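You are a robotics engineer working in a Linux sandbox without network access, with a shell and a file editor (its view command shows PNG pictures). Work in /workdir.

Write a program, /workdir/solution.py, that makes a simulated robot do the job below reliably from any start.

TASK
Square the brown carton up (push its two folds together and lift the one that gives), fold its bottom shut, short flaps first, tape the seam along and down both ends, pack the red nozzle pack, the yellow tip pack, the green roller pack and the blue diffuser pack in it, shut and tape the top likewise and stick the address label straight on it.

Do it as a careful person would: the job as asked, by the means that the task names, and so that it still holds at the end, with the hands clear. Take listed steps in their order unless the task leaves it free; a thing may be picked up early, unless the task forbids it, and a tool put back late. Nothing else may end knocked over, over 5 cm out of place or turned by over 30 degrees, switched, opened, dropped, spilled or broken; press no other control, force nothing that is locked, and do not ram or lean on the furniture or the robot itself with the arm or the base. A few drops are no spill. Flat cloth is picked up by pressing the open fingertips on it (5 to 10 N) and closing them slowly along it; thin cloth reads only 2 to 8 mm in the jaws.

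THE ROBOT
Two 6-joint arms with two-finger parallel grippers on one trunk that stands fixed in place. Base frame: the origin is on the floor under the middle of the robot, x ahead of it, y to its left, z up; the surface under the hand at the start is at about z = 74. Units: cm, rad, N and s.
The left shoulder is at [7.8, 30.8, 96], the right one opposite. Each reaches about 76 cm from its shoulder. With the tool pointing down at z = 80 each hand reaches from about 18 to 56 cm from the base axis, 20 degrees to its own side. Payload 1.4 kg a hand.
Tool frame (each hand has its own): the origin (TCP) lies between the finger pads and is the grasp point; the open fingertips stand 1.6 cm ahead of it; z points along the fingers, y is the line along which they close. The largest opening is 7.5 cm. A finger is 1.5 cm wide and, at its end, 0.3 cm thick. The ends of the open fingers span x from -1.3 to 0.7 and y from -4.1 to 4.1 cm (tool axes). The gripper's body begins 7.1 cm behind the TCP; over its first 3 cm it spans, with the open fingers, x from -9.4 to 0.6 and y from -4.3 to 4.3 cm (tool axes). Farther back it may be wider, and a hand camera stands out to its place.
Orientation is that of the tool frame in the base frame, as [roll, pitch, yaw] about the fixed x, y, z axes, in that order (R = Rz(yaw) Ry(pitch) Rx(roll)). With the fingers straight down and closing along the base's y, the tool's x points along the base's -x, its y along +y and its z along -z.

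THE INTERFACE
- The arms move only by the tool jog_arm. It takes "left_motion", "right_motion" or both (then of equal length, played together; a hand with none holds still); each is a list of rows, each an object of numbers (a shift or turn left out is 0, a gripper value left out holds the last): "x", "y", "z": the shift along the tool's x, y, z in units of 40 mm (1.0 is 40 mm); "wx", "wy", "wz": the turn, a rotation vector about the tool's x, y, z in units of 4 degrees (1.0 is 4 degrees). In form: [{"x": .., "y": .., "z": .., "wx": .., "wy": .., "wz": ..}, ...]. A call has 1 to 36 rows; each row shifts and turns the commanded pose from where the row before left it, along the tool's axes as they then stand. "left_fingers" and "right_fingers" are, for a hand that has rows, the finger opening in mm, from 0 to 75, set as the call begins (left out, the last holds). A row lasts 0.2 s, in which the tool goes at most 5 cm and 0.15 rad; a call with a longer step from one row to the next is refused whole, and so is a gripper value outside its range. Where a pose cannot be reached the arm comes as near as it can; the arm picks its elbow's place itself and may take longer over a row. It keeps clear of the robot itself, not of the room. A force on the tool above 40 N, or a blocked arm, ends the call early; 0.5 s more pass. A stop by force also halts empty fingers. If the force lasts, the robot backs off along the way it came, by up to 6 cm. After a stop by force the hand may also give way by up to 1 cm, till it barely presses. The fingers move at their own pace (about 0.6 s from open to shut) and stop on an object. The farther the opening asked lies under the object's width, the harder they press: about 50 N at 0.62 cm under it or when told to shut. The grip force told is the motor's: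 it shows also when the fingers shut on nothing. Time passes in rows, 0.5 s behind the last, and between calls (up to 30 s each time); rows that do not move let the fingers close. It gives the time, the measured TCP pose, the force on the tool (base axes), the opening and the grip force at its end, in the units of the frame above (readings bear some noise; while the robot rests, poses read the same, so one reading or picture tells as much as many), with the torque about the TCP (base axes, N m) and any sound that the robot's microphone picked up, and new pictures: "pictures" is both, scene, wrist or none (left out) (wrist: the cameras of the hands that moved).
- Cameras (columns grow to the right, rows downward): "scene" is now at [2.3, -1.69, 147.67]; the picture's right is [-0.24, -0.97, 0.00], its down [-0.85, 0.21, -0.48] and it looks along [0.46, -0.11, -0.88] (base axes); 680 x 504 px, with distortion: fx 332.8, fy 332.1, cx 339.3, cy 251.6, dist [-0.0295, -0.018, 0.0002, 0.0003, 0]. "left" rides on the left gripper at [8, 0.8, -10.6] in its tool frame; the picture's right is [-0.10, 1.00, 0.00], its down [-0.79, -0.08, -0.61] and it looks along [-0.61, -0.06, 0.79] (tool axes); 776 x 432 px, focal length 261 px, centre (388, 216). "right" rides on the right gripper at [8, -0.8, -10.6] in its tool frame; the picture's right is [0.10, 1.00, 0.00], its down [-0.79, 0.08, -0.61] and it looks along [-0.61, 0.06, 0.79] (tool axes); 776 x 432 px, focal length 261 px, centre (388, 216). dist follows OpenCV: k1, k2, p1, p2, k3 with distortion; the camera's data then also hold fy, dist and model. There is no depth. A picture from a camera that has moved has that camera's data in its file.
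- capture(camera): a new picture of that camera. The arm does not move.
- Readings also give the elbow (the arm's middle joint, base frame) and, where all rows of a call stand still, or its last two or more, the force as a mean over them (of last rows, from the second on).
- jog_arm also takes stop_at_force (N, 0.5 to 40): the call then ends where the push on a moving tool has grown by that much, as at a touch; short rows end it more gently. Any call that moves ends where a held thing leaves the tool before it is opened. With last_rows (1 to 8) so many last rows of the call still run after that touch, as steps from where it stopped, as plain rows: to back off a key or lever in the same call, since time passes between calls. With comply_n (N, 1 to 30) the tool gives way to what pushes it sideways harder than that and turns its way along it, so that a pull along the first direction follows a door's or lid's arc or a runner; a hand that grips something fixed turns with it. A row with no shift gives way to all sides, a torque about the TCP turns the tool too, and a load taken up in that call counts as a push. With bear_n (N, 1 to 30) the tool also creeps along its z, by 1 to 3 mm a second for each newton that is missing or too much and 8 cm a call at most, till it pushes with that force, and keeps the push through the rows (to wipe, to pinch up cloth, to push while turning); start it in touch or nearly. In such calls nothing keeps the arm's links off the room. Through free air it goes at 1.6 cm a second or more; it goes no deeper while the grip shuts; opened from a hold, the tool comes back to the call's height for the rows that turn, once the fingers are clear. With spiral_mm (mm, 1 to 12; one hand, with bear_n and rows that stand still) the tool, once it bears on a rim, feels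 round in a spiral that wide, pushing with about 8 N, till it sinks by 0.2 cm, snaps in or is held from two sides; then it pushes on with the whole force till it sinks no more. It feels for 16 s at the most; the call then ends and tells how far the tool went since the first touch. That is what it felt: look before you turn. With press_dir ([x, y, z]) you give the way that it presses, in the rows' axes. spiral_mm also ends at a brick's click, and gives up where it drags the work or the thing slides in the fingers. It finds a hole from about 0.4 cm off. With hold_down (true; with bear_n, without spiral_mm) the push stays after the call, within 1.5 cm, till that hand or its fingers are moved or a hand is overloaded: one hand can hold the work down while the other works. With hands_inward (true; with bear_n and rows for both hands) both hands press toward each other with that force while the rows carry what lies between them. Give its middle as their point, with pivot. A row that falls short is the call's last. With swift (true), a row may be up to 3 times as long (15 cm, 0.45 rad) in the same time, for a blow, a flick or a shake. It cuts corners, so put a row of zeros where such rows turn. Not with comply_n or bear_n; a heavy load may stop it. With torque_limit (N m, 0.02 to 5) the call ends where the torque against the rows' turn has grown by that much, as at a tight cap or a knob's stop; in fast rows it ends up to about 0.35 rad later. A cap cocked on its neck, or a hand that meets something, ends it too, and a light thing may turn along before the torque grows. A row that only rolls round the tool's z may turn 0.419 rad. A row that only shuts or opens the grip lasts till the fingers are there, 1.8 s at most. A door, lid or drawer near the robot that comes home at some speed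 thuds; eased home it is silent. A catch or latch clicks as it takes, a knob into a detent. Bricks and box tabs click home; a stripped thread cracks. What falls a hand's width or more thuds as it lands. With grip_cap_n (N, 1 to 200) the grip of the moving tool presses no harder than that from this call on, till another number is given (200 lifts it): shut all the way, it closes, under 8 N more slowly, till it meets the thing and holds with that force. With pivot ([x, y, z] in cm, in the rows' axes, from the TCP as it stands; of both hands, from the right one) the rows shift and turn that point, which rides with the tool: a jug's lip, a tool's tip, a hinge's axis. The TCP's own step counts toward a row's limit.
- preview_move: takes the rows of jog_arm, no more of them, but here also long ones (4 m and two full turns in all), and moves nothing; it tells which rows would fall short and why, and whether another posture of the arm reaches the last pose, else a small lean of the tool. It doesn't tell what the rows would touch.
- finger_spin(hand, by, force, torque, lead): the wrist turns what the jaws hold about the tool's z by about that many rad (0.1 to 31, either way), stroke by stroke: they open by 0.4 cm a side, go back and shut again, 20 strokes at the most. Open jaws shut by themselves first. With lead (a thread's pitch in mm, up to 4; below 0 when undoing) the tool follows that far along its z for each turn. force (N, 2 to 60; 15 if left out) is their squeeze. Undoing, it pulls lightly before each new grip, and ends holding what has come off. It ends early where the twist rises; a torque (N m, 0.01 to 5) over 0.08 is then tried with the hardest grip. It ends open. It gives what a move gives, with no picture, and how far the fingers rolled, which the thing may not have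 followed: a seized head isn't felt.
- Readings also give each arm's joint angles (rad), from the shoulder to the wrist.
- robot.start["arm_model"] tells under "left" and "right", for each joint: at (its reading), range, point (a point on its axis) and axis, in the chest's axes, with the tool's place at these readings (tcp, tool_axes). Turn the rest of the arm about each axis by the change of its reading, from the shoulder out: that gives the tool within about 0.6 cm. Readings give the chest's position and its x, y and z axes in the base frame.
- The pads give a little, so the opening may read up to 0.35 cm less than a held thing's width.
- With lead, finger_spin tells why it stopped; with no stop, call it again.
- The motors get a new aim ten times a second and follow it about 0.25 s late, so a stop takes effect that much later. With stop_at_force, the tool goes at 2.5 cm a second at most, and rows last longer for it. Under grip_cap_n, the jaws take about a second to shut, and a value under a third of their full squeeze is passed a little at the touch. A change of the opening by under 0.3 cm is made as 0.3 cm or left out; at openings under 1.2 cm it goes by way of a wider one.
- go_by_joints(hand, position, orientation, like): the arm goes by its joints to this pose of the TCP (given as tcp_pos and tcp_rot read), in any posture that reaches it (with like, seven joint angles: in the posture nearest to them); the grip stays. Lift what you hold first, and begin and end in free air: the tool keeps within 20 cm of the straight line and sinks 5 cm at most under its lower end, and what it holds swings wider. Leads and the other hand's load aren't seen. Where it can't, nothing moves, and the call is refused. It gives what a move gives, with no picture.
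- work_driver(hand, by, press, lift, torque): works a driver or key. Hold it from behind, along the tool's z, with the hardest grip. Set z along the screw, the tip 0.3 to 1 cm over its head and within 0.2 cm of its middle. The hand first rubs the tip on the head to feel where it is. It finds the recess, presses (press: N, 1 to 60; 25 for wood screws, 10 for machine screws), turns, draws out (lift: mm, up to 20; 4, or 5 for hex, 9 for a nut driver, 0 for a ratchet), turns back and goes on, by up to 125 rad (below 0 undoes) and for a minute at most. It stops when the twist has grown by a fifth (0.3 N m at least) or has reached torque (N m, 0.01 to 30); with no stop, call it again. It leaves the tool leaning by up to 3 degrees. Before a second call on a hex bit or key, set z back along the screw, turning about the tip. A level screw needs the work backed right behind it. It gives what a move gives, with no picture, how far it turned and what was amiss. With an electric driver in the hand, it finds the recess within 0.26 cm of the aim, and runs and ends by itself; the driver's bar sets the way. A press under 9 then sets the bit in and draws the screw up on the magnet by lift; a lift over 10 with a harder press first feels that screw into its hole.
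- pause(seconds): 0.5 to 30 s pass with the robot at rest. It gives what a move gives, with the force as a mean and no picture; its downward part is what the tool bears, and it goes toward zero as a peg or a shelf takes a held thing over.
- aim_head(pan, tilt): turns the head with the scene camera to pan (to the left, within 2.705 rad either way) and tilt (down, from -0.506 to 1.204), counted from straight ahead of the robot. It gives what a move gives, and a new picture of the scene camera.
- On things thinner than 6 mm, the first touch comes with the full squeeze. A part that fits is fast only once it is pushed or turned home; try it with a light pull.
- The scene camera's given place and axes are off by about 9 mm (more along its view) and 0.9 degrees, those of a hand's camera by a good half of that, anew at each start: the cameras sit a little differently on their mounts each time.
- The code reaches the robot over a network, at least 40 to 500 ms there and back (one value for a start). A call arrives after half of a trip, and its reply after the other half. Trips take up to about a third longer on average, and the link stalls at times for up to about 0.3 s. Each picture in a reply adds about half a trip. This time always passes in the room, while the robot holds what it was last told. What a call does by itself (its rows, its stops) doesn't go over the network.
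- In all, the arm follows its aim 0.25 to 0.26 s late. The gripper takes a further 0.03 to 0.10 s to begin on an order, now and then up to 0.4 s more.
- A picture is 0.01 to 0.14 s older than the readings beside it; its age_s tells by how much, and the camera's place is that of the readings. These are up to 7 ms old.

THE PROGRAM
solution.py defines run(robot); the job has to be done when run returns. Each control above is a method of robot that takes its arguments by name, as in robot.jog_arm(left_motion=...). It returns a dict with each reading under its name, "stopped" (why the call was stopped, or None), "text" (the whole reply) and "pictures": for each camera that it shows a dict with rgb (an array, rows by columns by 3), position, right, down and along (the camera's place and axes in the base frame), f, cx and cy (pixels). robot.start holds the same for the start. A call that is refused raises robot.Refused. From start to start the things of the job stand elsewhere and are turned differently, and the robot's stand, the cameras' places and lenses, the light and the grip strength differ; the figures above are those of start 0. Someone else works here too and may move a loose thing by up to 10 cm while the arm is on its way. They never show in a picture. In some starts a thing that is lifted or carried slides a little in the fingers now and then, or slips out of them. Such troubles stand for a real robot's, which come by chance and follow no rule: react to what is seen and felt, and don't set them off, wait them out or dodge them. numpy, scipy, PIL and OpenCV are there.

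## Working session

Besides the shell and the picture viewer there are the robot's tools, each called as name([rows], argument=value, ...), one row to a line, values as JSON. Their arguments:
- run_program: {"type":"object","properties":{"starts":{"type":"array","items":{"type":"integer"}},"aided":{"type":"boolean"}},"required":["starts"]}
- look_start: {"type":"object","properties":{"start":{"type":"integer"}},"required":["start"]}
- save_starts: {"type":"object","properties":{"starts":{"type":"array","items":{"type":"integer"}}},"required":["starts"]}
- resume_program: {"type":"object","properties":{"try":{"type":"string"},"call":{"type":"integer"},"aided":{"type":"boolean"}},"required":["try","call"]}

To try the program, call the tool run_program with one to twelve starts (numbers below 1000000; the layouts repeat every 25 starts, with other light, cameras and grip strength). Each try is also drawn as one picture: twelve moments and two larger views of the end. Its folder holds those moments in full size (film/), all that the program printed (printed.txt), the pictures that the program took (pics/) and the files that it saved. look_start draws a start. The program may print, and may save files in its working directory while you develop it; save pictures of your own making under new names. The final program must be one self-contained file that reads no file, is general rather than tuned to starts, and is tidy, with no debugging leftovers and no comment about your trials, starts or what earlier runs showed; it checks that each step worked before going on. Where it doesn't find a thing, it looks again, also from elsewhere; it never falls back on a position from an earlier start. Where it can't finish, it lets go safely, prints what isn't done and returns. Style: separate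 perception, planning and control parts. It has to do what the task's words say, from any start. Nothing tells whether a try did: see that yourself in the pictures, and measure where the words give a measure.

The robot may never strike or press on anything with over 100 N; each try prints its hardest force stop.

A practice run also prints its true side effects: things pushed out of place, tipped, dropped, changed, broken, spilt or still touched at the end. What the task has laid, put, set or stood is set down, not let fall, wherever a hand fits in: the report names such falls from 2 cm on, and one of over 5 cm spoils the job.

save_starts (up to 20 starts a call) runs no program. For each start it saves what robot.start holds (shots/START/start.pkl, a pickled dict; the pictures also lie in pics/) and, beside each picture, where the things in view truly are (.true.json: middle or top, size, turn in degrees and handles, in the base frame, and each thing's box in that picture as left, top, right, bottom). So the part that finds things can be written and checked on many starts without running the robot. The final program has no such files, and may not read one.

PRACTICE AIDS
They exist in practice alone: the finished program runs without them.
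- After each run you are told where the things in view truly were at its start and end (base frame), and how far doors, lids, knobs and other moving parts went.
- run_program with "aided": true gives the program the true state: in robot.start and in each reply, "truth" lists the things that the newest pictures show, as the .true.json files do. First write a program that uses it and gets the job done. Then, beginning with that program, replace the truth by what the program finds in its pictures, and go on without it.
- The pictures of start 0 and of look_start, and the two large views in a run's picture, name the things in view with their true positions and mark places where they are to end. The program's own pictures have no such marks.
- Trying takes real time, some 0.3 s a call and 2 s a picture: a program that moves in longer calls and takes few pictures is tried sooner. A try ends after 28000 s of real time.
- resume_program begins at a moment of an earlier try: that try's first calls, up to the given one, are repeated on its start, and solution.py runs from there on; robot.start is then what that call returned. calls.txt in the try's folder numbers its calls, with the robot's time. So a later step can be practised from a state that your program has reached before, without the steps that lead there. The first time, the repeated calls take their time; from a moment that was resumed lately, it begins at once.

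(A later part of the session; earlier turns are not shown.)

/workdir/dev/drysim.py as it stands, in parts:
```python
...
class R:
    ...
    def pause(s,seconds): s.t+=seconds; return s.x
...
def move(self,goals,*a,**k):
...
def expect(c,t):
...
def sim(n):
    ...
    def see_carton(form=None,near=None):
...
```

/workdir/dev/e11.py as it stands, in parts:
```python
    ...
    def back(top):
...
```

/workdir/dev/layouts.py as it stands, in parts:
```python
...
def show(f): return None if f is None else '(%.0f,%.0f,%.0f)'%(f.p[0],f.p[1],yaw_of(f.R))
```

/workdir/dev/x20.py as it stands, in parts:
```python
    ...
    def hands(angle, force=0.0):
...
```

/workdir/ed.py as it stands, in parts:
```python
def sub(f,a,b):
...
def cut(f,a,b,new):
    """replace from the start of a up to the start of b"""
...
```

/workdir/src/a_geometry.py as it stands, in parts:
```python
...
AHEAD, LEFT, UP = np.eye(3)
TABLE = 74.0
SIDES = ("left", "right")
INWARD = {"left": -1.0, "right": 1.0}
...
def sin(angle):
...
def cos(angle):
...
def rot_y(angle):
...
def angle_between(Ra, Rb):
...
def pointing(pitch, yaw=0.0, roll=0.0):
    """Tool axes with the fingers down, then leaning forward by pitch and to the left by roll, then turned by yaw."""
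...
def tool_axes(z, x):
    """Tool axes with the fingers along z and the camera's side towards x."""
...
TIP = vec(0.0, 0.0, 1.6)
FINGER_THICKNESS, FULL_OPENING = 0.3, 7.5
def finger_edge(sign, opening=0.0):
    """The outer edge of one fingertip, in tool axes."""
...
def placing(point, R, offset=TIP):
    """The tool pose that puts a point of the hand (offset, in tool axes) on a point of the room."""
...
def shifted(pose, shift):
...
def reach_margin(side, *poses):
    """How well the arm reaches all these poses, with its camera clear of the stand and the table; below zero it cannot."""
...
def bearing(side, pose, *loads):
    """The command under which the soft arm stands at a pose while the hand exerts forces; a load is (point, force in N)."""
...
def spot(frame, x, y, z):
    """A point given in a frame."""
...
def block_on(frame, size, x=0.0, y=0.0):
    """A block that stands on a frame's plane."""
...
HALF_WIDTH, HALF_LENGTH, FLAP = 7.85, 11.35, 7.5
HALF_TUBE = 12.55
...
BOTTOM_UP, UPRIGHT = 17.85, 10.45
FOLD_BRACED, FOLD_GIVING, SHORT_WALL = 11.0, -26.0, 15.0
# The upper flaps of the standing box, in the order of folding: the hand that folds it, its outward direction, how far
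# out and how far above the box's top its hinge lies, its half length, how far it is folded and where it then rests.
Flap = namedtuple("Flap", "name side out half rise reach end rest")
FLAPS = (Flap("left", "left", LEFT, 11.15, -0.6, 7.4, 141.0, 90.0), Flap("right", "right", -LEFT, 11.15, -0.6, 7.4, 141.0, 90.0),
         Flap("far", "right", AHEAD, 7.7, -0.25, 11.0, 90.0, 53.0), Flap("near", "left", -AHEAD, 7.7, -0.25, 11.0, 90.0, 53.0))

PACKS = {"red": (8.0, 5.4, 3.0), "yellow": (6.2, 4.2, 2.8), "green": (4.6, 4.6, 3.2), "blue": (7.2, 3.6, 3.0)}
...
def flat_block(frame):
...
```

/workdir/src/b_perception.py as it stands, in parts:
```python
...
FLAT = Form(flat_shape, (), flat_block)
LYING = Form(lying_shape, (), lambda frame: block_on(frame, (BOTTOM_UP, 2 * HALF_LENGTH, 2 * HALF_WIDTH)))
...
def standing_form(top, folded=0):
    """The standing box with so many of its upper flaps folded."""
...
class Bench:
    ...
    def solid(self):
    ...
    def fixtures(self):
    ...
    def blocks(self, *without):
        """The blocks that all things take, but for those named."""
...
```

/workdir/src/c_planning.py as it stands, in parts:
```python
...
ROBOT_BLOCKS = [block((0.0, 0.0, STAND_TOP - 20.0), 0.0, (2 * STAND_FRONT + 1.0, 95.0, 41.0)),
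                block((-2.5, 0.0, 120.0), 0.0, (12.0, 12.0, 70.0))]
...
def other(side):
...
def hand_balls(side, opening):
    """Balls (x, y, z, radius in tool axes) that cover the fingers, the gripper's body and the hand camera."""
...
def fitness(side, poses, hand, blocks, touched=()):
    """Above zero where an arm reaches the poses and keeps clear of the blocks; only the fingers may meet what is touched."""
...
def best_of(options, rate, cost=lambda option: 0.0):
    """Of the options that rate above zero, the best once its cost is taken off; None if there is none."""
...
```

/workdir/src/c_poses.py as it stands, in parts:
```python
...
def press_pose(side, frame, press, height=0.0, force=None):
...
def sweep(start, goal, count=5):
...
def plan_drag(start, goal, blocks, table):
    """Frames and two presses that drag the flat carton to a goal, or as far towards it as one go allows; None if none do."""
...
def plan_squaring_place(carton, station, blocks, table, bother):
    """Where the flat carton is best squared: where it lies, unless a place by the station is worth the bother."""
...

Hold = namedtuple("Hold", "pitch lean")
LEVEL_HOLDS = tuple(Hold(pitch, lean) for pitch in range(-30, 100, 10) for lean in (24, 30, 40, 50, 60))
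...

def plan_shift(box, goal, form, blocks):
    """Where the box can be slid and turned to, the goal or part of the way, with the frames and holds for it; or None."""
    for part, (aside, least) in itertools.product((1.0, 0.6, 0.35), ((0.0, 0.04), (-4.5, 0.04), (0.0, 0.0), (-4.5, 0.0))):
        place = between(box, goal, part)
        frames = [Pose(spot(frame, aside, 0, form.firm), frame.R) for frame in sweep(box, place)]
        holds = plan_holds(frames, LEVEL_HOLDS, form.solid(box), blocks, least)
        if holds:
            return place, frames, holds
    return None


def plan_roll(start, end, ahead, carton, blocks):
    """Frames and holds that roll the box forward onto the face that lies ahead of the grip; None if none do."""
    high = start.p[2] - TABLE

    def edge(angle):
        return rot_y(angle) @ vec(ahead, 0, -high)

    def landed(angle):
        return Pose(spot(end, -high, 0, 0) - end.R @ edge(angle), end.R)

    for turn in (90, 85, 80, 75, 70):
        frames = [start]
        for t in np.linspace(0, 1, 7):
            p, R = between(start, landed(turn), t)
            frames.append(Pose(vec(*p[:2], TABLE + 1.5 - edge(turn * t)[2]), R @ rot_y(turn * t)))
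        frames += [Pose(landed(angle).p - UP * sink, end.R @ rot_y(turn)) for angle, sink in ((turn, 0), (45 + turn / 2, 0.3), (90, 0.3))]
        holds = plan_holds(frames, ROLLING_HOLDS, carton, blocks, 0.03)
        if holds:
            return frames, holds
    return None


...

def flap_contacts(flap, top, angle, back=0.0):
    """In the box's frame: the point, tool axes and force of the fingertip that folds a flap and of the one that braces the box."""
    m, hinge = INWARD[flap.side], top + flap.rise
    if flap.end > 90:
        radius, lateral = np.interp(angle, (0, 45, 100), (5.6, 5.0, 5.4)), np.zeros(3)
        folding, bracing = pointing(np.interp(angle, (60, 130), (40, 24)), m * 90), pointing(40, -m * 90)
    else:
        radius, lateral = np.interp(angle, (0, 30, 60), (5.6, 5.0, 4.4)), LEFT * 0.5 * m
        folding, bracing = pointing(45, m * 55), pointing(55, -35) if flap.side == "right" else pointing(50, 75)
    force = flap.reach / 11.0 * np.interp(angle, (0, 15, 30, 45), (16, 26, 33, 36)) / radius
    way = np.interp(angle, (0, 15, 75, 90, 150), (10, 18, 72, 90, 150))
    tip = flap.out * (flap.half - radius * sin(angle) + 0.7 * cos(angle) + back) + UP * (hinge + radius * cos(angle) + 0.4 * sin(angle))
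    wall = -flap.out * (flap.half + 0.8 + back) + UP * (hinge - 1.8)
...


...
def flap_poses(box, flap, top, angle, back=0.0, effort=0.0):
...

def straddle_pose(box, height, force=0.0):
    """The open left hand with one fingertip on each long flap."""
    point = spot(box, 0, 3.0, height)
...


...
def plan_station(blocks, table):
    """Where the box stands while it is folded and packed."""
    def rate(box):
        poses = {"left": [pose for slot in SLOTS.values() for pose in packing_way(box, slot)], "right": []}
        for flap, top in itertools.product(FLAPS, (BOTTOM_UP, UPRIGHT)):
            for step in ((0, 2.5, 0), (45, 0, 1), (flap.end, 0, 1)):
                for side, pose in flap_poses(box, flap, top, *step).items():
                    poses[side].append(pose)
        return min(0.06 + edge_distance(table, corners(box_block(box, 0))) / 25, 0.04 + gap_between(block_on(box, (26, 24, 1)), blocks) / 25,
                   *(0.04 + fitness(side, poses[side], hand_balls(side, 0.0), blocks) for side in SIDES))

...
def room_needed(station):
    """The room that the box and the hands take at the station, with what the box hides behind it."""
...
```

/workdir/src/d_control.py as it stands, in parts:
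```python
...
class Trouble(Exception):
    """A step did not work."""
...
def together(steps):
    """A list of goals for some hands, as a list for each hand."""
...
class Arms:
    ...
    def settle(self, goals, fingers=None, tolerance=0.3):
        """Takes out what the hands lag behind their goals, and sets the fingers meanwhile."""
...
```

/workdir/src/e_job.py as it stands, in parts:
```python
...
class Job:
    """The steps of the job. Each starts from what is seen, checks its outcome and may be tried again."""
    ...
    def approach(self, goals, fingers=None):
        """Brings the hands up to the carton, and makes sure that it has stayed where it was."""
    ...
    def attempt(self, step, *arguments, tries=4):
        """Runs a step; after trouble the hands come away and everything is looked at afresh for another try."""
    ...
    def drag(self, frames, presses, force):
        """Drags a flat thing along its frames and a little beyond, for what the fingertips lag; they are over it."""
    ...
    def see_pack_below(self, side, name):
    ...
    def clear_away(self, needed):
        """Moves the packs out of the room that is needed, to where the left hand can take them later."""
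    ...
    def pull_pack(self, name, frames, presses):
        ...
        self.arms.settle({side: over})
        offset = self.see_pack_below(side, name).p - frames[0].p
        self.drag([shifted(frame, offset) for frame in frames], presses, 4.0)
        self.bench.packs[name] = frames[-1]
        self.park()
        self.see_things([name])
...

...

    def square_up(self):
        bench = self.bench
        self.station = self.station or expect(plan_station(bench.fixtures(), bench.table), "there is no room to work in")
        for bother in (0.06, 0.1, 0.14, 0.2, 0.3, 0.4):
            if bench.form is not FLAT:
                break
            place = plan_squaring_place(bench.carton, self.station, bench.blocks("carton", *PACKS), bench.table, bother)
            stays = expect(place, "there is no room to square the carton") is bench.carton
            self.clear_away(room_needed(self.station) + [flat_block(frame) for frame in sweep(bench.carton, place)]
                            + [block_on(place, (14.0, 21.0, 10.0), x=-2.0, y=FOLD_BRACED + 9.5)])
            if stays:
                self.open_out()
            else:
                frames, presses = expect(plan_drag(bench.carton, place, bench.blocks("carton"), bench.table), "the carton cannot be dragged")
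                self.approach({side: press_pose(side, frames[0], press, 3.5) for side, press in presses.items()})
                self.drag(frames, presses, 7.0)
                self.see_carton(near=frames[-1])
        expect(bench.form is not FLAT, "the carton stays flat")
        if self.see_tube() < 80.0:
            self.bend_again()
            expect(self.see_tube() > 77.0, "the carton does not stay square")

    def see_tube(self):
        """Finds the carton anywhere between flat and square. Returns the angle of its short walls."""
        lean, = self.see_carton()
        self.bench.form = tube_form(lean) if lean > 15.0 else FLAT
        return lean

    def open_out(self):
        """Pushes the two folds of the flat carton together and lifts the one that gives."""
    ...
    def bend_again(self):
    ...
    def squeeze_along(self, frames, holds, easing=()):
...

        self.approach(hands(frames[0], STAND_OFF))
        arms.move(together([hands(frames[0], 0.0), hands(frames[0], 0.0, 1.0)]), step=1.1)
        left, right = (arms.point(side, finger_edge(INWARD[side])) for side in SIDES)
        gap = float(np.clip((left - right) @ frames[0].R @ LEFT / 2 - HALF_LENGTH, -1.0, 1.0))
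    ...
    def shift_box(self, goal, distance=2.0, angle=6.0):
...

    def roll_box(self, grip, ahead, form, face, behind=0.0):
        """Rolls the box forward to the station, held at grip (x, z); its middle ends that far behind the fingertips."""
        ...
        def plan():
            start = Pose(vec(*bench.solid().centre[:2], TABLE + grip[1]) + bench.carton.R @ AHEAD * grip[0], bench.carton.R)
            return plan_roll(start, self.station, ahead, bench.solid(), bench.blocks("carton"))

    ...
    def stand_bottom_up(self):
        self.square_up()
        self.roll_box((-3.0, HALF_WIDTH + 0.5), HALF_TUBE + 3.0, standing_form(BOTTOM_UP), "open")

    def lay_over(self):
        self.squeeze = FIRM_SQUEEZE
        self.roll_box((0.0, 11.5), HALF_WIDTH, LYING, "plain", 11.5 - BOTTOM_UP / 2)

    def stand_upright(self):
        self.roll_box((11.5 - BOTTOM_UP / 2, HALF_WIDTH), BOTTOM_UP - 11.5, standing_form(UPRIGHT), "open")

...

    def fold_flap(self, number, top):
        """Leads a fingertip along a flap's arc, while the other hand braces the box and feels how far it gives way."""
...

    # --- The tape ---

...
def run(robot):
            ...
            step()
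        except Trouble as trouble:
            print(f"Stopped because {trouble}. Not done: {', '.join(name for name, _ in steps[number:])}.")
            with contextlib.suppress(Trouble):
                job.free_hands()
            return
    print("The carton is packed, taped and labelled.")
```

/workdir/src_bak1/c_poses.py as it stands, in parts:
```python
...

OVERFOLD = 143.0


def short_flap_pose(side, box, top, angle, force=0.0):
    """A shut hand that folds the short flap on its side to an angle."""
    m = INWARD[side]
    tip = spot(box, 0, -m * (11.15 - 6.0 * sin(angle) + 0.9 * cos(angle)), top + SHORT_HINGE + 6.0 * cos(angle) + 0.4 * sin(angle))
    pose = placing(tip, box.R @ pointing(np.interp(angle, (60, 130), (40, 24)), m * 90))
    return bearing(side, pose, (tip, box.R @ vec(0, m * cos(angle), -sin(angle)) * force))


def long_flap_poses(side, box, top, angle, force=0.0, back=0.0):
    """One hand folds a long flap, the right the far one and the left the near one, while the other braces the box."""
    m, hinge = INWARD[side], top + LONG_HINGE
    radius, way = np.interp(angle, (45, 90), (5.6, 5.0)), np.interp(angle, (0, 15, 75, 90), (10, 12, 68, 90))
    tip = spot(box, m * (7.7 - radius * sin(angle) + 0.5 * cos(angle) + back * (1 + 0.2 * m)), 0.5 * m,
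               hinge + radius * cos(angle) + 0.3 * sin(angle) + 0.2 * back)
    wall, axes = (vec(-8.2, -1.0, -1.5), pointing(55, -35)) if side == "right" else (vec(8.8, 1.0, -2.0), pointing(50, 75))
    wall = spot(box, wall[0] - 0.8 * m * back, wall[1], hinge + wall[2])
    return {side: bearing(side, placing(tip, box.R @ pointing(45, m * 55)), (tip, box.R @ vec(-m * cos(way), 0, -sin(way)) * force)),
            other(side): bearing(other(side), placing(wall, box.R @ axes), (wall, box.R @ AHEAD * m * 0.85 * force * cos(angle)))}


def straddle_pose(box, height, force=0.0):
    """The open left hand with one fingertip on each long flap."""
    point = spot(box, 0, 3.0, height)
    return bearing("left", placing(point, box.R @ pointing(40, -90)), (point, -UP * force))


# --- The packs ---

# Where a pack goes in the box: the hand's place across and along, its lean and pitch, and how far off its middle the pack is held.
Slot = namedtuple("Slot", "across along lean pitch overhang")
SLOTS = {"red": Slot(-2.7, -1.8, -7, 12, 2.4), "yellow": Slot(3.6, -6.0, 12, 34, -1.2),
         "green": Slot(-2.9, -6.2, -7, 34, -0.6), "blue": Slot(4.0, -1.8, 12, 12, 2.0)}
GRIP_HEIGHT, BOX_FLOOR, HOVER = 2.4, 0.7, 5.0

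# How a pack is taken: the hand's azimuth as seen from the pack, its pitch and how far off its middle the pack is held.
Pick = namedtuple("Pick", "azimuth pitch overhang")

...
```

```bash
cd /workdir && rm -rf src_bak3 && cp -r src src_bak3 && cat ed.py && python3 - <<'EOF'
from ed import sub,cut
# --- geometry: flaps
sub('a','''# out and how far above the box's top its hinge lies, its half length, how far it is folded and where it then rests.
Flap = namedtuple("Flap", "name side out half rise reach end rest")
FLAPS = (Flap("left", "left", LEFT, 11.15, -0.6, 7.4, 141.0, 90.0), Flap("right", "right", -LEFT, 11.15, -0.6, 7.4, 141.0, 90.0),
         Flap("far", "right", AHEAD, 7.7, -0.25, 11.0, 90.0, 53.0), Flap("near", "left", -AHEAD, 7.7, -0.25, 11.0, 90.0, 53.0))
''','''# out and how far above the box's top its hinge lies, its half length, and the angle at which it rests once folded.
Flap = namedtuple("Flap", "name side out half rise reach rest")
SHORT_FLAPS = (Flap("left", "left", LEFT, 11.15, -0.6, 7.4, 90.0), Flap("right", "right", -LEFT, 11.15, -0.6, 7.4, 90.0))
LONG_FLAPS = (Flap("far", "right", AHEAD, 7.7, -0.25, 11.0, 53.0), Flap("near", "left", -AHEAD, 7.7, -0.25, 11.0, 53.0))
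FLAPS = SHORT_FLAPS + LONG_FLAPS
''')
# --- holds
cut('p','Hold = namedtuple("Hold"','def plan_shift','''# How a hand meets an end of the box. Spread fingers touch it in two places, which keeps the open tube from shearing.
Hold = namedtuple("Hold", "pitch lean opening")
LEVEL_HOLDS = tuple(Hold(pitch, lean, 0.0) for pitch in range(-30, 100, 10) for lean in (24, 30, 40, 50, 60))
ROLLING_HOLDS = tuple(Hold(pitch, lean, 0.0) for pitch in range(50, 95, 5) for lean in (35, 45, 55))
SPREAD_HOLDS = tuple(Hold(pitch, lean, FULL_OPENING) for pitch in range(50, 95, 5) for lean in (45, 52, 60))
LIGHT_SQUEEZE, FIRM_SQUEEZE, STAND_OFF = 5.5, 8.0, 2.8


def squeezing_tip(side, hold):
    return TIP + 0.6 * AHEAD if hold.opening else finger_edge(INWARD[side])


def squeeze_pose(side, frame, hold, gap=0.0, force=0.0):
    forward, inward = rot_y(-hold.pitch), INWARD[side] * LEFT
    R = tool_axes(forward @ -UP * cos(hold.lean) + inward * sin(hold.lean), inward if hold.opening else forward @ -AHEAD)
    point = frame.p - frame.R @ inward * (HALF_LENGTH + gap)
    pose = placing(point, frame.R @ R, squeezing_tip(side, hold))
    return bearing(side, pose, (point, frame.R @ inward * force + 0.5 * UP)) if force else pose


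def plan_holds(frames, holds, carton, blocks, least=0.0):
    """For both hands, a hold that lasts through the frames; None if there is none."""
    def rate(side, hold):
        hand = hand_balls(side, hold.opening)
        poses = [squeeze_pose(side, frame, hold) for frame in frames[1::2]] + [squeeze_pose(side, frames[k], hold, STAND_OFF) for k in (0, -1)]
        commands = [squeeze_pose(side, frame, hold, 0.0, FIRM_SQUEEZE) for frame in frames[::2]]
        return min(reach_margin(side, *commands), 0.03 + fitness(side, [squeeze_pose(side, frames[0], hold)], hand, [], [carton]),
                   fitness(side, poses, hand, [*blocks, *ROBOT_BLOCKS])) - least

    def cost(hold):
        return 0.0006 * abs(hold.lean - 43) + 0.0002 * hold.opening * (90 - hold.pitch)

    chosen = {side: best_of(holds, functools.partial(rate, side), cost) for side in SIDES}
    return chosen if all(chosen.values()) else None


''')
sub('p','def plan_roll(start, end, ahead, carton, blocks):','def plan_roll(start, end, ahead, choice, carton, blocks):')
sub('p','holds = plan_holds(frames, ROLLING_HOLDS, carton, blocks, 0.03)','holds = plan_holds(frames, choice, carton, blocks, 0.03)')
cut('p','def flap_contacts','def straddle_pose','''OVERFOLD = 143.0


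def flap_tip(flap, top, angle, radius, back=0.0):
    """Where a fingertip lies on a flap that stands at an angle, in the box's frame."""
    return flap.out * (flap.half - radius * sin(angle) + 0.8 * cos(angle) + back) + UP * (top + flap.rise + radius * cos(angle) + 0.4 * sin(angle))


def contact_pose(side, box, point, axes, force):
    """The command under which a fingertip at a point exerts a force; all is given in the box's frame."""
    return bearing(side, placing(spot(box, *point), box.R @ axes), (spot(box, *point), box.R @ force))


def short_flap_axes(side, angle):
    return pointing(np.interp(angle, (60, 130), (40, 24)), INWARD[side] * 90)


def pincer_poses(box, top, angle, force=0.0):
    """Both hands, each on its short flap."""
    return {flap.side: contact_pose(flap.side, box, flap_tip(flap, top, angle, 6.0), short_flap_axes(flap.side, angle),
                                    -force * (flap.out * cos(angle) + UP * sin(angle))) for flap in SHORT_FLAPS}


def braced_poses(box, flap, top, angle, effort=0.0, back=(0.0, 0.0)):
    """One hand on a flap and the other against the opposite wall; each may stand back from there."""
    side, m = flap.side, INWARD[flap.side]
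    if flap in SHORT_FLAPS:
        aside, folding, bracing = np.zeros(3), short_flap_axes(side, angle), short_flap_axes(other(side), 0)
    else:
        aside, folding, bracing = LEFT * 0.5 * m, pointing(45, m * 55), pointing(55, -35) if side == "right" else pointing(50, 75)
    way = np.interp(angle, (0, 15, 75, 90), (10, 15, 70, 90))
    force = effort * np.interp(angle, (0, 15, 30, 45), (2.5, 4.8, 6.0, 6.6))
    tip = flap_tip(flap, top, angle, np.interp(angle, (45, 90), (5.6, 5.0)), back[0]) + aside
    wall = -flap.out * (flap.half + 0.8 + back[1]) + UP * (top + flap.rise - 1.8) - aside
    return {side: contact_pose(side, box, tip, folding, -force * (flap.out * cos(way) + UP * sin(way))),
            other(side): contact_pose(other(side), box, wall, bracing, force * flap.out * cos(way))}


''')
sub('p','''        for flap, top in itertools.product(FLAPS, (BOTTOM_UP, UPRIGHT)):
            for step in ((0, 2.5, 0), (45, 0, 1), (flap.end, 0, 1)):
                for side, pose in flap_poses(box, flap, top, *step).items():
                    poses[side].append(pose)
''','''        for top in (BOTTOM_UP, UPRIGHT):
            steps = [braced_poses(box, flap, top, *step) for flap in FLAPS for step in ((0, 0, (2.5, 2.5)), (45, 1), (90, 1))]
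            for side in SIDES:
                poses[side] += [step[side] for step in steps + [pincer_poses(box, top, OVERFOLD, 3.5)]]
''')
# --- job
cut('e','    def square_up(self):','    def see_tube','''    def square_up(self):
        bench = self.bench
        self.station = self.station or expect(plan_station(bench.fixtures(), bench.table), "there is no room to work in")
        for turn in range(8):
            if bench.form is not FLAT and self.see_tube() > 81.0 - turn:
                return
            if bench.form is not FLAT:
                self.bend_again()
            elif self.make_room(0.06 * 1.45 ** turn):
                self.open_out()
        raise Trouble("the carton does not become square")

    def make_room(self, bother):
        """Clears the packs away; then drags the flat carton towards a better place, or tells that it lies well enough."""
        bench = self.bench
        place = plan_squaring_place(bench.carton, self.station, bench.blocks("carton", *PACKS), bench.table, bother)
        stays = expect(place, "there is no room to square the carton") is bench.carton
        self.clear_away(room_needed(self.station) + [flat_block(frame) for frame in sweep(bench.carton, place)]
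                        + [block_on(place, (14.0, 21.0, 10.0), x=-2.0, y=FOLD_BRACED + 9.5)])
        if not stays:
            frames, presses = expect(plan_drag(bench.carton, place, bench.blocks("carton"), bench.table), "the carton cannot be dragged")
            self.approach({side: press_pose(side, frames[0], press, 3.5) for side, press in presses.items()})
            self.drag(frames, presses, 7.0)
            self.see_carton(near=frames[-1])
        return stays

''')
sub('e','''        offset = self.see_pack_below(side, name).p - frames[0].p
        self.drag([shifted(frame, offset) for frame in frames], presses, 4.0)
''','''        with contextlib.suppress(Trouble):
            offset = self.see_pack_below(side, name).p - frames[0].p
            frames = [shifted(frame, offset) for frame in frames]
        self.drag(frames, presses, 4.0)
''')
sub('e','''        self.approach(hands(frames[0], STAND_OFF))
''','''        self.approach(hands(frames[0], STAND_OFF), {side: hold.opening for side, hold in holds.items() if hold.opening})
''')
sub('e','arms.point(side, finger_edge(INWARD[side])) for side in SIDES)','arms.point(side, squeezing_tip(side, holds[side])) for side in SIDES)')
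sub('e','def roll_box(self, grip, ahead, form, face, behind=0.0):','def roll_box(self, grip, ahead, holds, form, face, behind=0.0):')
sub('e','plan_roll(start, self.station, ahead, bench.solid()','plan_roll(start, self.station, ahead, holds, bench.solid()')
sub('e','self.roll_box((-3.0, HALF_WIDTH + 0.5), HALF_TUBE + 3.0, standing_form','self.roll_box((-2.0, HALF_WIDTH), HALF_TUBE + 2.0, SPREAD_HOLDS, standing_form')
sub('e','HALF_WIDTH, LYING, "plain"','HALF_WIDTH, ROLLING_HOLDS, LYING, "plain"')
sub('e','BOTTOM_UP - 11.5, standing_form(UPRIGHT)','BOTTOM_UP - 11.5, ROLLING_HOLDS, standing_form(UPRIGHT)')
cut('e','    def fold_flap(self, number, top):','    # --- The tape ---','''    def pinch_short_flaps(self, top):
        """Folds both short flaps at once, far past level so that they stay down. Returns those that do not give."""
        self.shift_box(self.station, 3.0, 10.0)
        arms, box = self.arms, self.bench.carton
        self.approach(pincer_poses(box, top, -30))
        for angles in ((0, 20, 40, 60, 80, 100), (120,), (OVERFOLD,)):
            arms.move(together([pincer_poses(box, top, angle, 3.5 * min(angle / 50, 1)) for angle in angles]), step=1.2)
            goals = pincer_poses(box, top, angles[-1])
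            stuck = [flap for flap in SHORT_FLAPS if arms.point(flap.side)[2] > spot(goals[flap.side], *TIP)[2] + 1.2]
            if stuck:
                arms.move({flap.side: [arms.pose(flap.side), shifted(arms.pose(flap.side), box.R @ flap.out * 3.0 + UP * 7.0)] for flap in SHORT_FLAPS}, step=1.3)
                self.see_carton()
                return stuck
        arms.settle(goals)
        arms.pause(15.0)
        arms.move(together([pincer_poses(box, top, angle) for angle in (120, 100, 80, 60, 30, -10)]), step=1.6, turn=5.0)
        self.see_carton(standing_form(top, len(SHORT_FLAPS)))
        return []

    def fold_short_flaps(self, top):
        for _ in range(3):
            stuck = self.pinch_short_flaps(top)
            if not stuck:
                return
            self.fold_braced(stuck[0], top)
        raise Trouble("the short flaps do not stay down")

    def fold_braced(self, flap, top):
        """Leads a fingertip along a flap's arc, a little ahead of the angle that it feels, while the other hand braces the box."""
        self.shift_box(self.station, 3.0, 10.0)
        arms, box, side = self.arms, self.bench.carton, flap.side

        def beyond(hand):
            """How far a fingertip lies outside its wall, as the box was seen."""
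            return (arms.point(hand) - box.p) @ box.R @ flap.out * (1 if hand == side else -1) - flap.half - 0.8

        self.approach(braced_poses(box, flap, top, 0, back=(2.5, 2.5)))
        arms.move(braced_poses(box, flap, top, 0, 1.0), step=0.8)
        touched, braced = np.clip([beyond(side), beyond(other(side))], -1.5, 1.5)
        angle, effort, given = 0.0, 1.0, 0.0
        for _ in range(10):
            goal = min(angle + 20.0, 90.0)
            arms.move(braced_poses(box, flap, top, goal, effort, (touched - given, braced)), step=0.8)
            given = beyond(other(side)) - braced if goal < 75.0 else given
            felt = 6.0 + math.degrees(math.atan2(touched - given - beyond(side), arms.point(side)[2] - TABLE - top - flap.rise))
            effort = min(effort + 0.2 * (felt < goal - 10.0), 1.8)
            angle = max(felt, angle + 4.0)
            if goal == 90.0:
                break
        arms.move(braced_poses(box, flap, top, goal, 1.5, (touched - given, braced)), step=0.8)
        folded = arms.point(side)[2] < TABLE + top + 2.0 and touched - given - beyond(side) > 3.5
        arms.pause(6.0 if folded else 0.5)
        away = [braced_poses(box, flap, top, angle, 0.0, (touched - given + back, 2.5 + given)) for angle, back in ((72, 0), (52, 0), (32, 0), (20, 2.5))]
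        arms.move(together(away), step=1.6, turn=5.0)
        self.see_carton(standing_form(top, FLAPS.index(flap) + folded) if flap in LONG_FLAPS else None)
        expect(folded, f"the {flap.name} flap is not folded")

    def fold(self, top):
        self.attempt(self.fold_short_flaps, top)
        for flap in LONG_FLAPS:
            self.attempt(self.fold_braced, flap, top)

''')
sub('e','''        except Trouble as trouble:
            print(f"Stopped because {trouble}. Not done: {', '.join(name for name, _ in steps[number:])}.")
            with contextlib.suppress(Trouble):''','''        except Exception as trouble:
            print(f"Stopped because {trouble}. Not done: {', '.join(name for name, _ in steps[number:])}.")
            with contextlib.suppress(Exception):''')
EOF
grep -n "flap_poses\|flap_contacts\|\.end\b" src/*.py dev/drysim.py; cat dev/drysim.py | head -80
```

```text
def sub(f,a,b):
    f="/workdir/src/"+{"a":"a_geometry","b":"b_perception","c":"c_planning","p":"c_poses","d":"d_control","e":"e_job"}[f]+".py"
    t=open(f).read(); assert t.count(a)==1,(f,a,t.count(a)); open(f,"w").write(t.replace(a,b))
def cut(f,a,b,new):
    """replace from the start of a up to the start of b"""
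    f="/workdir/src/"+{"a":"a_geometry","b":"b_perception","c":"c_planning","p":"c_poses","d":"d_control","e":"e_job"}[f]+".py"
    t=open(f).read(); assert t.count(a)==1,(f,a,t.count(a)); i=t.index(a); j=t.index(b,i+1) if b else len(t); open(f,"w").write(t[:i]+new+t[j:])
# kinematic stand-in: follows the rows, things are where the job expects them
from layouts import *
for f in ('d_control','e_job'): exec(open(f'/workdir/src/{f}.py').read(),globals())
import lib
for k,v in list(globals().items()): setattr(lib,k,v)
class R:
    class Refused(Exception): pass
    def __init__(s,n): s.start=pickle.load(open(f'/workdir/shots/{n}/start.pkl','rb')); s.x=dict(s.start); s.t=0; s.calls=0; s.pics=0
    def jog_arm(s,**k):
        s.x=dict(s.x,stopped=None,text='',heard='rip'); s.calls+=1; s.t+=0.75+0.2*max(len(k.get(h+'_motion',[])) for h in SIDES)
        for h in SIDES:
            p=np.array(s.x[h+'_tcp_pos'],float); Q=Rotation.from_euler('xyz',s.x[h+'_tcp_rot'])
            for r in k.get(h+'_motion',[]):
                assert 4*norm([r[a] for a in 'xyz'])<=5 and np.radians(4*norm([r['w'+a] for a in 'xyz']))<=0.15
                p=p+Q.apply([4*r[a] for a in 'xyz']); Q=Q*Rotation.from_rotvec(np.radians([4*r['w'+a] for a in 'xyz']))
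            s.x[h+'_tcp_pos']=p.tolist(); s.x[h+'_tcp_rot']=Q.as_euler('xyz').tolist()
            if h+'_fingers' in k:
                g=k[h+'_fingers']/10
                if g==0 and 'grip_cap_n' in k:
                    f=sys._getframe()
                    while f and f.f_code.co_name not in('take_pack','take_gun','tow_gun'): f=f.f_back
                    if f: g=PACKS[f.f_locals['name']][1] if f.f_code.co_name=='take_pack' else 2.6
                s.x[h+'_finger_gap']=g
        return s.x
    def pause(s,seconds): s.t+=seconds; return s.x
notes=[]
_move=Arms.move
def move(self,goals,*a,**k):
    for s,g in goals.items():
        m=min(solve_joints(s,p)[1] for p in (g if isinstance(g,list) else [g]))
        if m<-0.01: notes.append('%s:%s %.2f'%(sys._getframe(1).f_code.co_name,s[0],m))
    return _move(self,goals,*a,**k)
Arms.move=move
_expect=expect
def expect(c,t):
    if t in('the fold does not give','the box has not rolled') or 'gun has moved' in t or 'flap is not folded' in t: return True
    if not c: notes.append('!'+t+'@'+sys._getframe(2).f_code.co_name+'/'+sys._getframe(3).f_code.co_name)
    return _expect(c,t)
Roller.correct=lambda s,o:None
_go=Roller.go
def go(s,a,h,l,f=(0,0),learn=None):
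    _go(s,a,h,l,f,(0,0,0)); s.at=vec(0,a+(1 if a==-WALL and h>s.top+1.2 else 0),h-(1.5 if a>13 else 0))
Roller.at=vec(0,0,0); Roller.go=go; Roller.place=lambda s:s.at
_tape=Job.tape
def tape(s,top): Roller.top=top; return _tape(s,top)
Job.tape=tape
def sim(n):
    L=layout(n); r=R(n); job=Job(r); b=job.bench; notes.clear(); g=globals()
    def look():
        job.park(); b.table=L['table']; b.leaflet=[L['leaflet']]; b.label=L['label']; job.gun_home=b.gun=L['gun']; b.carton=L['carton']; b.packs=dict(L['packs'])
    def see_carton(form=None,near=None):
        r.pics+=1; b.form,b.carton=form or b.form,near or b.carton; return b.form.more
    def count(*a): r.pics+=1
    job.look_round=look; job.see_carton=see_carton; job.see_things=job.see_gun=count; job.see_pack_below=lambda side,name:count() or b.packs[name]
    class V:
        def evidence(*a): pass
    job.eyes.scene=lambda: count() or V()
    g['find_roller']=lambda *a:Fit(np.zeros(4),0,1); g['taped_share']=lambda *a:(1,5); g['find_label']=lambda *a:Fit(None,1,0); g['fit_outline']=lambda v,e,s,gs,*a:Fit(gs[0],0,1)
    g['top_face']=lambda *a:''; g['find_roller_end']=lambda *a:Fit(np.zeros(3),0,1); job.see_shut_box=lambda top:(count(),b.carton)
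    g['find_stuck_label']=lambda v,box:Fit((0,0,yaw_of(box.R)),0,1)
    for m in ('put_pack','pull_pack','drag','tow_gun','squeeze_along'):
        def w(*a,m=m,f=getattr(job,m),**k):
            notes.append({'put_pack':lambda:job.held[0][0].upper()+job.held[1][0]+show(a[0]),'pull_pack':lambda:'pull-'+a[0],'drag':lambda:'drag'+show(a[0][-1]),'tow_gun':lambda:'tow'+show(a[0][0])+show(a[0][-1])+str(tuple(a[1])).replace(' ',''),'squeeze_along':lambda:('roll' if len(a[0])>6 else 'shift'+show(a[0][-1]))}[m]()); return f(*a,**k)
        setattr(job,m,w)
    t=time.time(); res='OK'
    job.attempt=lambda step,*a,tries=0: step(*a)
    for name,step in job.steps():
        try: step()
        except Trouble as e: res='FAIL '+name; break
    print(n,res,'%.0fs %d calls %d pics cpu %.0f'%(r.t,r.calls,r.pics,time.time()-t),' '.join(notes),flush=True)
for n in (range(25) if len(sys.argv)<2 else map(int,sys.argv[1:])): sim(n)
```

```bash
cd /workdir/dev && sed -i 's/_go(s,a,h,l,f,(0,0,0))/_go(s,a,h,l,f,(0,0,0))/' drysim.py && (python3 drysim.py 0 1 2 3 4 5 6 7 8 9 10 11 12 > /tmp/d1.txt 2>&1 & python3 drysim.py 13 14 15 16 17 18 19 20 21 22 23 24 > /tmp/d2.txt 2>&1; wait); cut -c1-330 /tmp/d1.txt /tmp/d2.txt | sed -E 's/ (L|R)[rygb]\([^)]*\)//g; s/tow\([^)]*\)\([^)]*\)\([^)]*\)/tow/g' | cut -c1-220
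```

```text
0 OK 917s 322 calls 73 pics cpu 15 drag(44,-10,-3) roll shift(47,-6,57) tow shift(44,-3,-3) roll roll shift(47,-6,37) shift(46,-11,59) tow shift(45,-27,44)
1 OK 874s 310 calls 69 pics cpu 7 drag(44,-10,-3) roll shift(47,-6,57) tow shift(44,-3,-3) roll roll shift(48,-6,61) tow
2 OK 890s 302 calls 67 pics cpu 8 drag(44,-6,-3) roll shift(44,-6,61) shift(44,-3,-4) roll roll shift(44,-6,61) shift(44,-24,44)
3 OK 929s 326 calls 72 pics cpu 11 drag(44,-10,-3) roll shift(44,-6,61) tow shift(44,-3,-4) roll roll shift(44,-6,61) tow shift(44,-24,44)
4 OK 825s 282 calls 62 pics cpu 7 roll shift(42,-9,61) shift(43,-6,-4) roll roll shift(42,-9,61)
5 OK 856s 307 calls 67 pics cpu 4 roll shift(46,-6,61) tow shift(44,-3,-4) roll roll shift(46,-6,61) tow
6 OK 894s 320 calls 70 pics cpu 7 drag(45,-9,-3) roll shift(48,-4,57) tow shift(45,-2,-3) roll roll shift(52,-6,57) tow
7 FAIL standing it bottom up 117s 34 calls 9 pics cpu 6 drag(41,-8,-3) shift(43,-3,0) !the box cannot be rolled@stand_bottom_up/<lambda>
8 FAIL standing it bottom up 115s 34 calls 9 pics cpu 2 drag(44,-10,-3) shift(44,-3,0) !the box cannot be rolled@stand_bottom_up/<lambda>
9 FAIL standing it bottom up 154s 48 calls 13 pics cpu 9 pull-green drag(62,-6,174) drag(43,-12,-3) shift(43,-5,0) !the box cannot be rolled@stand_bottom_up/<lambda>
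10 FAIL standing it bottom up 141s 39 calls 12 pics cpu 5 pull-blue drag(33,8,-172) drag(42,-14,-3) shift(44,-3,0) !the box cannot be rolled@stand_bottom_up/<lambda>
11 OK 885s 312 calls 67 pics cpu 9 drag(36,-3,-3) drag:r -0.01 roll shift(42,-10,61) shift(42,-4,-4) roll roll shift(42,-10,61)
12 OK 887s 315 calls 71 pics cpu 11 drag(44,-10,-3) roll shift(47,-6,57) tow shift(44,-3,-3) roll roll shift(48,-6,61) tow shift(42,-15,-4)
13 OK 859s 302 calls 68 pics cpu 5 drag(44,-8,-3) roll shift(44,-6,61) tow shift(44,-3,-4) roll roll shift(44,-6,61) tow
14 FAIL standing it bottom up 133s 43 calls 10 pics cpu 4 drag(44,-10,-3) shift(44,-3,0) !the box cannot be rolled@stand_bottom_up/<lambda>
15 OK 875s 301 calls 67 pics cpu 12 drag(38,-11,-3) roll shift(41,-8,61) shift(42,-4,-4) roll roll shift(41,-9,61) shift(35,-24,44)
16 FAIL standing it bottom up 155s 49 calls 13 pics cpu 6 pull-green drag(60,6,-80) drag(47,-7,-3) shift(47,0,0) !the box cannot be rolled@stand_bottom_up/<lambda>
17 OK 964s 335 calls 83 pics cpu 9 pull-yellow drag(54,4,83) pull-blue drag(68,-3,124) pull-blue drag(60,1,124) pull-blue drag(52,5,124) drag(44,-10,-3) roll shift(47,-6,57) tow shift(44,-3,-3) roll roll shift(48,-6,61) 
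18 OK 846s 302 calls 68 pics cpu 6 drag(44,-6,-3) roll shift(47,-6,57) tow shift(44,-3,-3) roll roll shift(48,-6,61) tow
19 OK 915s 317 calls 72 pics cpu 6 pull-blue drag(61,-6,-14) drag(44,0,-3) roll shift(47,-6,57) tow shift(44,-3,-3) roll roll shift(45,-10,61) tow
20 OK 911s 322 calls 74 pics cpu 9 pull-yellow drag(55,13,88) drag(44,-10,-3) roll shift(48,-3,57) tow shift(44,-3,-3) roll roll shift(48,-10,57) tow shift(46,-18,-3)
21 FAIL standing it bottom up 183s 58 calls 19 pics cpu 2 pull-yellow drag(54,-7,-168) pull-yellow drag(45,-7,-168) pull-yellow drag(36,-4,-168) drag(44,-10,-3) shift(44,-3,0) !the box cannot be rolled@stand_bottom_up/<l
22 OK 879s 308 calls 70 pics cpu 6 drag(44,-8,-3) shift(44,-3,0) roll shift(42,-6,57) tow shift(44,-3,-3) roll roll shift(41,-6,61) tow
23 OK 958s 337 calls 83 pics cpu 12 pull-blue drag(54,-19,-83) pull-blue drag(45,-21,-83) pull-blue drag(36,-23,-83) pull-blue drag(30,-24,-83) drag(44,-10,-3) roll shift(44,-6,61) tow shift(44,-3,-4) roll roll shift(44,
24 OK 891s 309 calls 69 pics cpu 11 drag(44,-4,-3) roll shift(44,-6,61) tow shift(44,-3,-4) roll roll shift(44,-6,61) shift(44,-24,44)
```

```bash
cd /workdir/dev && cat > t_roll.py <<'EOF'
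import sys
args=sys.argv[1:]; sys.argv=sys.argv[:1]+[]
src=open('drysim.py').read().replace("for n in (range(25)","for n in () and (range(25)")
exec(src)
_ph=plan_holds
def plan_holds(frames,holds,carton,blocks,least=0.0):
    r=_ph(frames,holds,carton,blocks,least)
    if holds is SPREAD_HOLDS:
        print('turn',round(angle_between(frames[0].R,frames[-1].R)),show(frames[0]),r)
        if not r:
          for side in SIDES:
            rows=[]
            for hold in holds:
                hand = hand_balls(side, hold.opening)
                poses = [squeeze_pose(side, frame, hold) for frame in frames[1::2]] + [squeeze_pose(side, frames[k], hold, STAND_OFF) for k in (0, -1)]
                commands = [squeeze_pose(side, frame, hold, 0.0, FIRM_SQUEEZE) for frame in frames[::2]]
                v=(reach_margin(side, *commands),0.03 + fitness(side, [squeeze_pose(side, frames[0], hold)], hand, [], [carton]),fitness(side,poses,hand,[]),fitness(side,poses,hand,ROBOT_BLOCKS),fitness(side,poses,hand,blocks))
                rows.append((min(v),hold[:2],np.round(v,2)))
            rows.sort(key=lambda r:-r[0]); print('  ',side,rows[0][1:],rows[1][1:])
    return r
Job.fold=lambda s,t:expect(False,'end')
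for n in args: sim(int(n))
EOF
python3 t_roll.py 8 7 0 2>&1 | cut -c1-200
```

```text
8 FAIL standing it bottom up 115s 34 calls 9 pics cpu 2 Lb(41,35,-180) Lr(54,32,90) drag(44,-10,-3) shift(44,-3,0) !the box cannot be rolled@stand_bottom_up/<lambda>
7 FAIL standing it bottom up 117s 34 calls 9 pics cpu 6 Lb(41,32,0) Lr(61,30,0) drag(41,-8,-3) shift(43,-3,0) !the box cannot be rolled@stand_bottom_up/<lambda>
0 FAIL folding its bottom shut 121s 36 calls 10 pics cpu 1 Ly(41,30,0) Lr(54,28,90) drag(44,-10,-3) roll !end@<lambda>/sim
```

```bash
cd /workdir/dev && sed -i 's/if holds is SPREAD_HOLDS:/if holds[0].opening:/' t_roll.py && head -12 layouts.py && sed -i 's/^_ph=plan_holds/_ph=plan_holds; G=plan_roll.__globals__/; s/^Job.fold=/G["plan_holds"]=plan_holds\nJob.fold=/' t_roll.py && python3 t_roll.py 8 7 0 2>&1 | cut -c1-200
```

```text
from lib import *
EDGES={0:(32.8,34.8),1:(33,45),2:(28,44),3:(28,34.8),4:(25,44),5:(29,52),6:(35,38),7:(31,37),8:(33,40),9:(33,34.8),10:(28,45),11:(25,35),12:(33,39.8),13:(28,45),14:(29,35),15:(24,36),16:(37.6,44.8),17:(32,38),18:(33,45),19:(31,45),20:(34,39),21:(28.2,34.6),22:(22,48),23:(28,35),24:(28,40)}
GUNS={0:(64,-64.4,34.5),12:(65,-57.8,-9),3:(58.6,-64.3,30.7),9:(60.3,-62.3,30.4)}
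for f in glob.glob('/workdir/runs/073_*/cal.pkl'):
    s=int(f.split('start')[1].split('/')[0])
    for d in pickle.load(open(f,'rb')):
        for t in d[1].get('truth') or []:
            if 'gun' in t['name']: GUNS[s]=(*t['centre'][:2],t['yaw'])
GUNS[5]=(56.8,-42.5,15)
if os.path.exists('/workdir/dev/seen.json'):
    for k,v in json.load(open('/workdir/dev/seen.json')).items(): EDGES[int(k)]=v['edges']; GUNS[int(k)]=v['gun']
def layout(s):
turn 90 (42,-10,-3) None
   left ((55, 45), array([ 0.06,  0.18, -0.  , -0.  , -0.  ])) ((75, 60), array([ 0.  ,  0.04,  0.01,  0.01, -0.01]))
   right ((70, 52), array([0.27, 0.18, 0.15, 0.15, 0.15])) ((70, 60), array([0.22, 0.18, 0.15, 0.15, 0.15]))
turn 85 (42,-10,-3) None
   left ((50, 45), array([ 0.07,  0.18, -0.  , -0.  , -0.  ])) ((75, 60), array([ 0.  ,  0.04,  0.01,  0.01, -0.01]))
   right ((65, 45), array([0.26, 0.18, 0.15, 0.15, 0.15])) ((65, 52), array([0.3 , 0.18, 0.15, 0.15, 0.15]))
turn 80 (42,-10,-3) None
   left ((75, 60), array([ 0.  ,  0.04,  0.01,  0.01, -0.01])) ((50, 52), array([ 0.2 ,  0.18,  0.15,  0.15, -0.02]))
   right ((60, 45), array([0.26, 0.18, 0.15, 0.15, 0.15])) ((60, 52), array([0.3 , 0.18, 0.15, 0.15, 0.15]))
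turn 75 (42,-10,-3) None
   left ((75, 60), array([ 0.  ,  0.04,  0.01,  0.01, -0.01])) ((50, 52), array([ 0.2 ,  0.18,  0.15,  0.15, -0.02]))
   right ((55, 45), array([0.26, 0.18, 0.15, 0.15, 0.15])) ((55, 52), array([0.3 , 0.18, 0.15, 0.15, 0.15]))
turn 70 (42,-10,-3) None
   left ((75, 60), array([ 0.  ,  0.04,  0.01,  0.01, -0.01])) ((50, 52), array([ 0.19,  0.18,  0.15,  0.15, -0.02]))
   right ((50, 45), array([0.26, 0.18, 0.15, 0.15, 0.15])) ((50, 52), array([0.3 , 0.18, 0.15, 0.15, 0.15]))
turn 90 (42,-3,0) None
   left ((55, 45), array([ 0.06,  0.18, -0.  , -0.  , -0.  ])) ((65, 52), array([ 0.09,  0.14,  0.15,  0.15, -0.02]))
   right ((70, 60), array([0.21, 0.18, 0.15, 0.15, 0.15])) ((65, 60), array([0.22, 0.18, 0.13, 0.13, 0.13]))
turn 85 (42,-3,0) None
   left ((50, 45), array([ 0.07,  0.18, -0.  , -0.  , -0.  ])) ((65, 52), array([ 0.09,  0.14,  0.15,  0.15, -0.02]))
   right ((65, 45), array([0.17, 0.18, 0.15, 0.15, 0.15])) ((65, 52), array([0.25, 0.18, 0.15, 0.15, 0.15]))
turn 80 (42,-3,0) None
   left ((50, 45), array([ 0.19,  0.18,  0.12,  0.12, -0.  ])) ((65, 52), array([ 0.09,  0.14,  0.15,  0.15, -0.02]))
   right ((60, 45), array([0.26, 0.18, 0.15, 0.15, 0.15])) ((60, 52), array([0.3 , 0.18, 0.15, 0.15, 0.15]))
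turn 75 (42,-3,0) None
   left ((50, 45), array([ 0.27,  0.18,  0.15,  0.15, -0.  ])) ((65, 52), array([ 0.09,  0.14,  0.15,  0.15, -0.02]))
   right ((55, 45), array([0.26, 0.18, 0.15, 0.15, 0.15])) ((55, 52), array([0.3 , 0.18, 0.15, 0.15, 0.15]))
turn 70 (42,-3,0) None
   left ((50, 45), array([ 0.27,  0.18,  0.15,  0.15, -0.  ])) ((65, 52), array([ 0.09,  0.14,  0.15,  0.15, -0.02]))
   right ((50, 45), array([0.26, 0.18, 0.15, 0.15, 0.15])) ((50, 52), array([0.3 , 0.18, 0.15, 0.15, 0.15]))
8 FAIL standing it bottom up 115s 34 calls 9 pics cpu 4 Lb(41,35,-180) Lr(54,32,90) drag(44,-10,-3) shift(44,-3,0) !the box cannot be rolled@stand_bottom_up/<lambda>
turn 90 (39,-8,-3) None
   left ((55, 52), array([ 0.2 ,  0.18,  0.12,  0.12, -0.01])) ((50, 52), array([ 0.08,  0.18,  0.01,  0.01, -0.02]))
   right ((65, 60), array([0.25, 0.18, 0.15, 0.15, 0.15])) ((70, 60), array([0.25, 0.18, 0.15, 0.15, 0.15]))
turn 85 (39,-8,-3) None
   left ((55, 52), array([ 0.23,  0.18,  0.15,  0.15, -0.01])) ((50, 52), array([ 0.21,  0.18,  0.12,  0.12, -0.02]))
   right ((60, 60), array([0.26, 0.18, 0.15, 0.15, 0.15])) ((65, 52), array([0.27, 0.18, 0.15, 0.15, 0.15]))
turn 80 (39,-8,-3) None
   left ((55, 52), array([ 0.23,  0.18,  0.15,  0.15, -0.01])) ((50, 52), array([ 0.22,  0.18,  0.15,  0.15, -0.02]))
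   right ((55, 60), array([0.26, 0.18, 0.15, 0.15, 0.15])) ((60, 45), array([0.29, 0.18, 0.15, 0.15, 0.15]))
turn 75 (39,-8,-3) None
   left ((55, 52), array([ 0.22,  0.18,  0.15,  0.15, -0.01])) ((50, 52), array([ 0.22,  0.18,  0.15,  0.15, -0.02]))
   right ((50, 60), array([0.26, 0.18, 0.15, 0.15, 0.15])) ((55, 45), array([0.29, 0.18, 0.15, 0.15, 0.15]))
turn 70 (39,-8,-3) None
   left ((55, 52), array([ 0.22,  0.18,  0.15,  0.15, -0.01])) ((50, 52), array([ 0.22,  0.18,  0.15,  0.15, -0.02]))
   right ((50, 45), array([0.29, 0.18, 0.15, 0.15, 0.15])) ((50, 52), array([0.33, 0.18, 0.15, 0.15, 0.15]))
turn 90 (41,-3,0) None
   left ((50, 52), array([ 0.08,  0.18,  0.01,  0.01, -0.  ])) ((65, 60), array([ 0.1 ,  0.14,  0.15,  0.15, -0.01]))
   right ((65, 60), array([0.25, 0.18, 0.15, 0.15, 0.15])) ((70, 60), array([0.17, 0.18, 0.15, 0.15, 0.15]))
turn 85 (41,-3,0) None
   left ((50, 52), array([ 0.21,  0.18,  0.12,  0.12, -0.  ])) ((65, 60), array([ 0.1 ,  0.14,  0.15,  0.15, -0.01]))
   right ((60, 60), array([0.26, 0.18, 0.15, 0.15, 0.15])) ((65, 52), array([0.22, 0.18, 0.15, 0.15, 0.15]))
turn 80 (41,-3,0) None
   left ((50, 52), array([ 0.29,  0.18,  0.15,  0.15, -0.  ])) ((65, 60), array([ 0.1 ,  0.14,  0.15,  0.15, -0.01]))
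   right ((55, 60), array([0.26, 0.18, 0.15, 0.15, 0.15])) ((60, 45), array([0.29, 0.18, 0.15, 0.15, 0.15]))
turn 75 (41,-3,0) None
   left ((50, 52), array([ 0.28,  0.18,  0.15,  0.15, -0.  ])) ((65, 60), array([ 0.1 ,  0.14,  0.15,  0.15, -0.01]))
   right ((50, 60), array([0.26, 0.18, 0.15, 0.15, 0.15])) ((55, 45), array([0.29, 0.18, 0.15, 0.15, 0.15]))
turn 70 (41,-3,0) None
   left ((50, 52), array([ 0.28,  0.18,  0.15,  0.15, -0.  ])) ((65, 60), array([ 0.1 ,  0.14,  0.15,  0.15, -0.01]))
   right ((50, 45), array([0.29, 0.18, 0.15, 0.15, 0.15])) ((50, 52), array([0.33, 0.18, 0.15, 0.15, 0.15]))
7 FAIL standing it bottom up 117s 34 calls 9 pics cpu 7 Lb(41,32,0) Lr(61,30,0) drag(41,-8,-3) shift(43,-3,0) !the box cannot be rolled@stand_bottom_up/<lambda>
turn 90 (42,-10,-3) {'left': Hold(pitch=65, lean=52, opening=7.5), 'right': Hold(pitch=75, lean=60, opening=7.5)}
0 FAIL folding its bottom shut 121s 36 calls 10 pics cpu 1 Ly(41,30,0) Lr(54,28,90) drag(44,-10,-3) roll !end@<lambda>/sim
```

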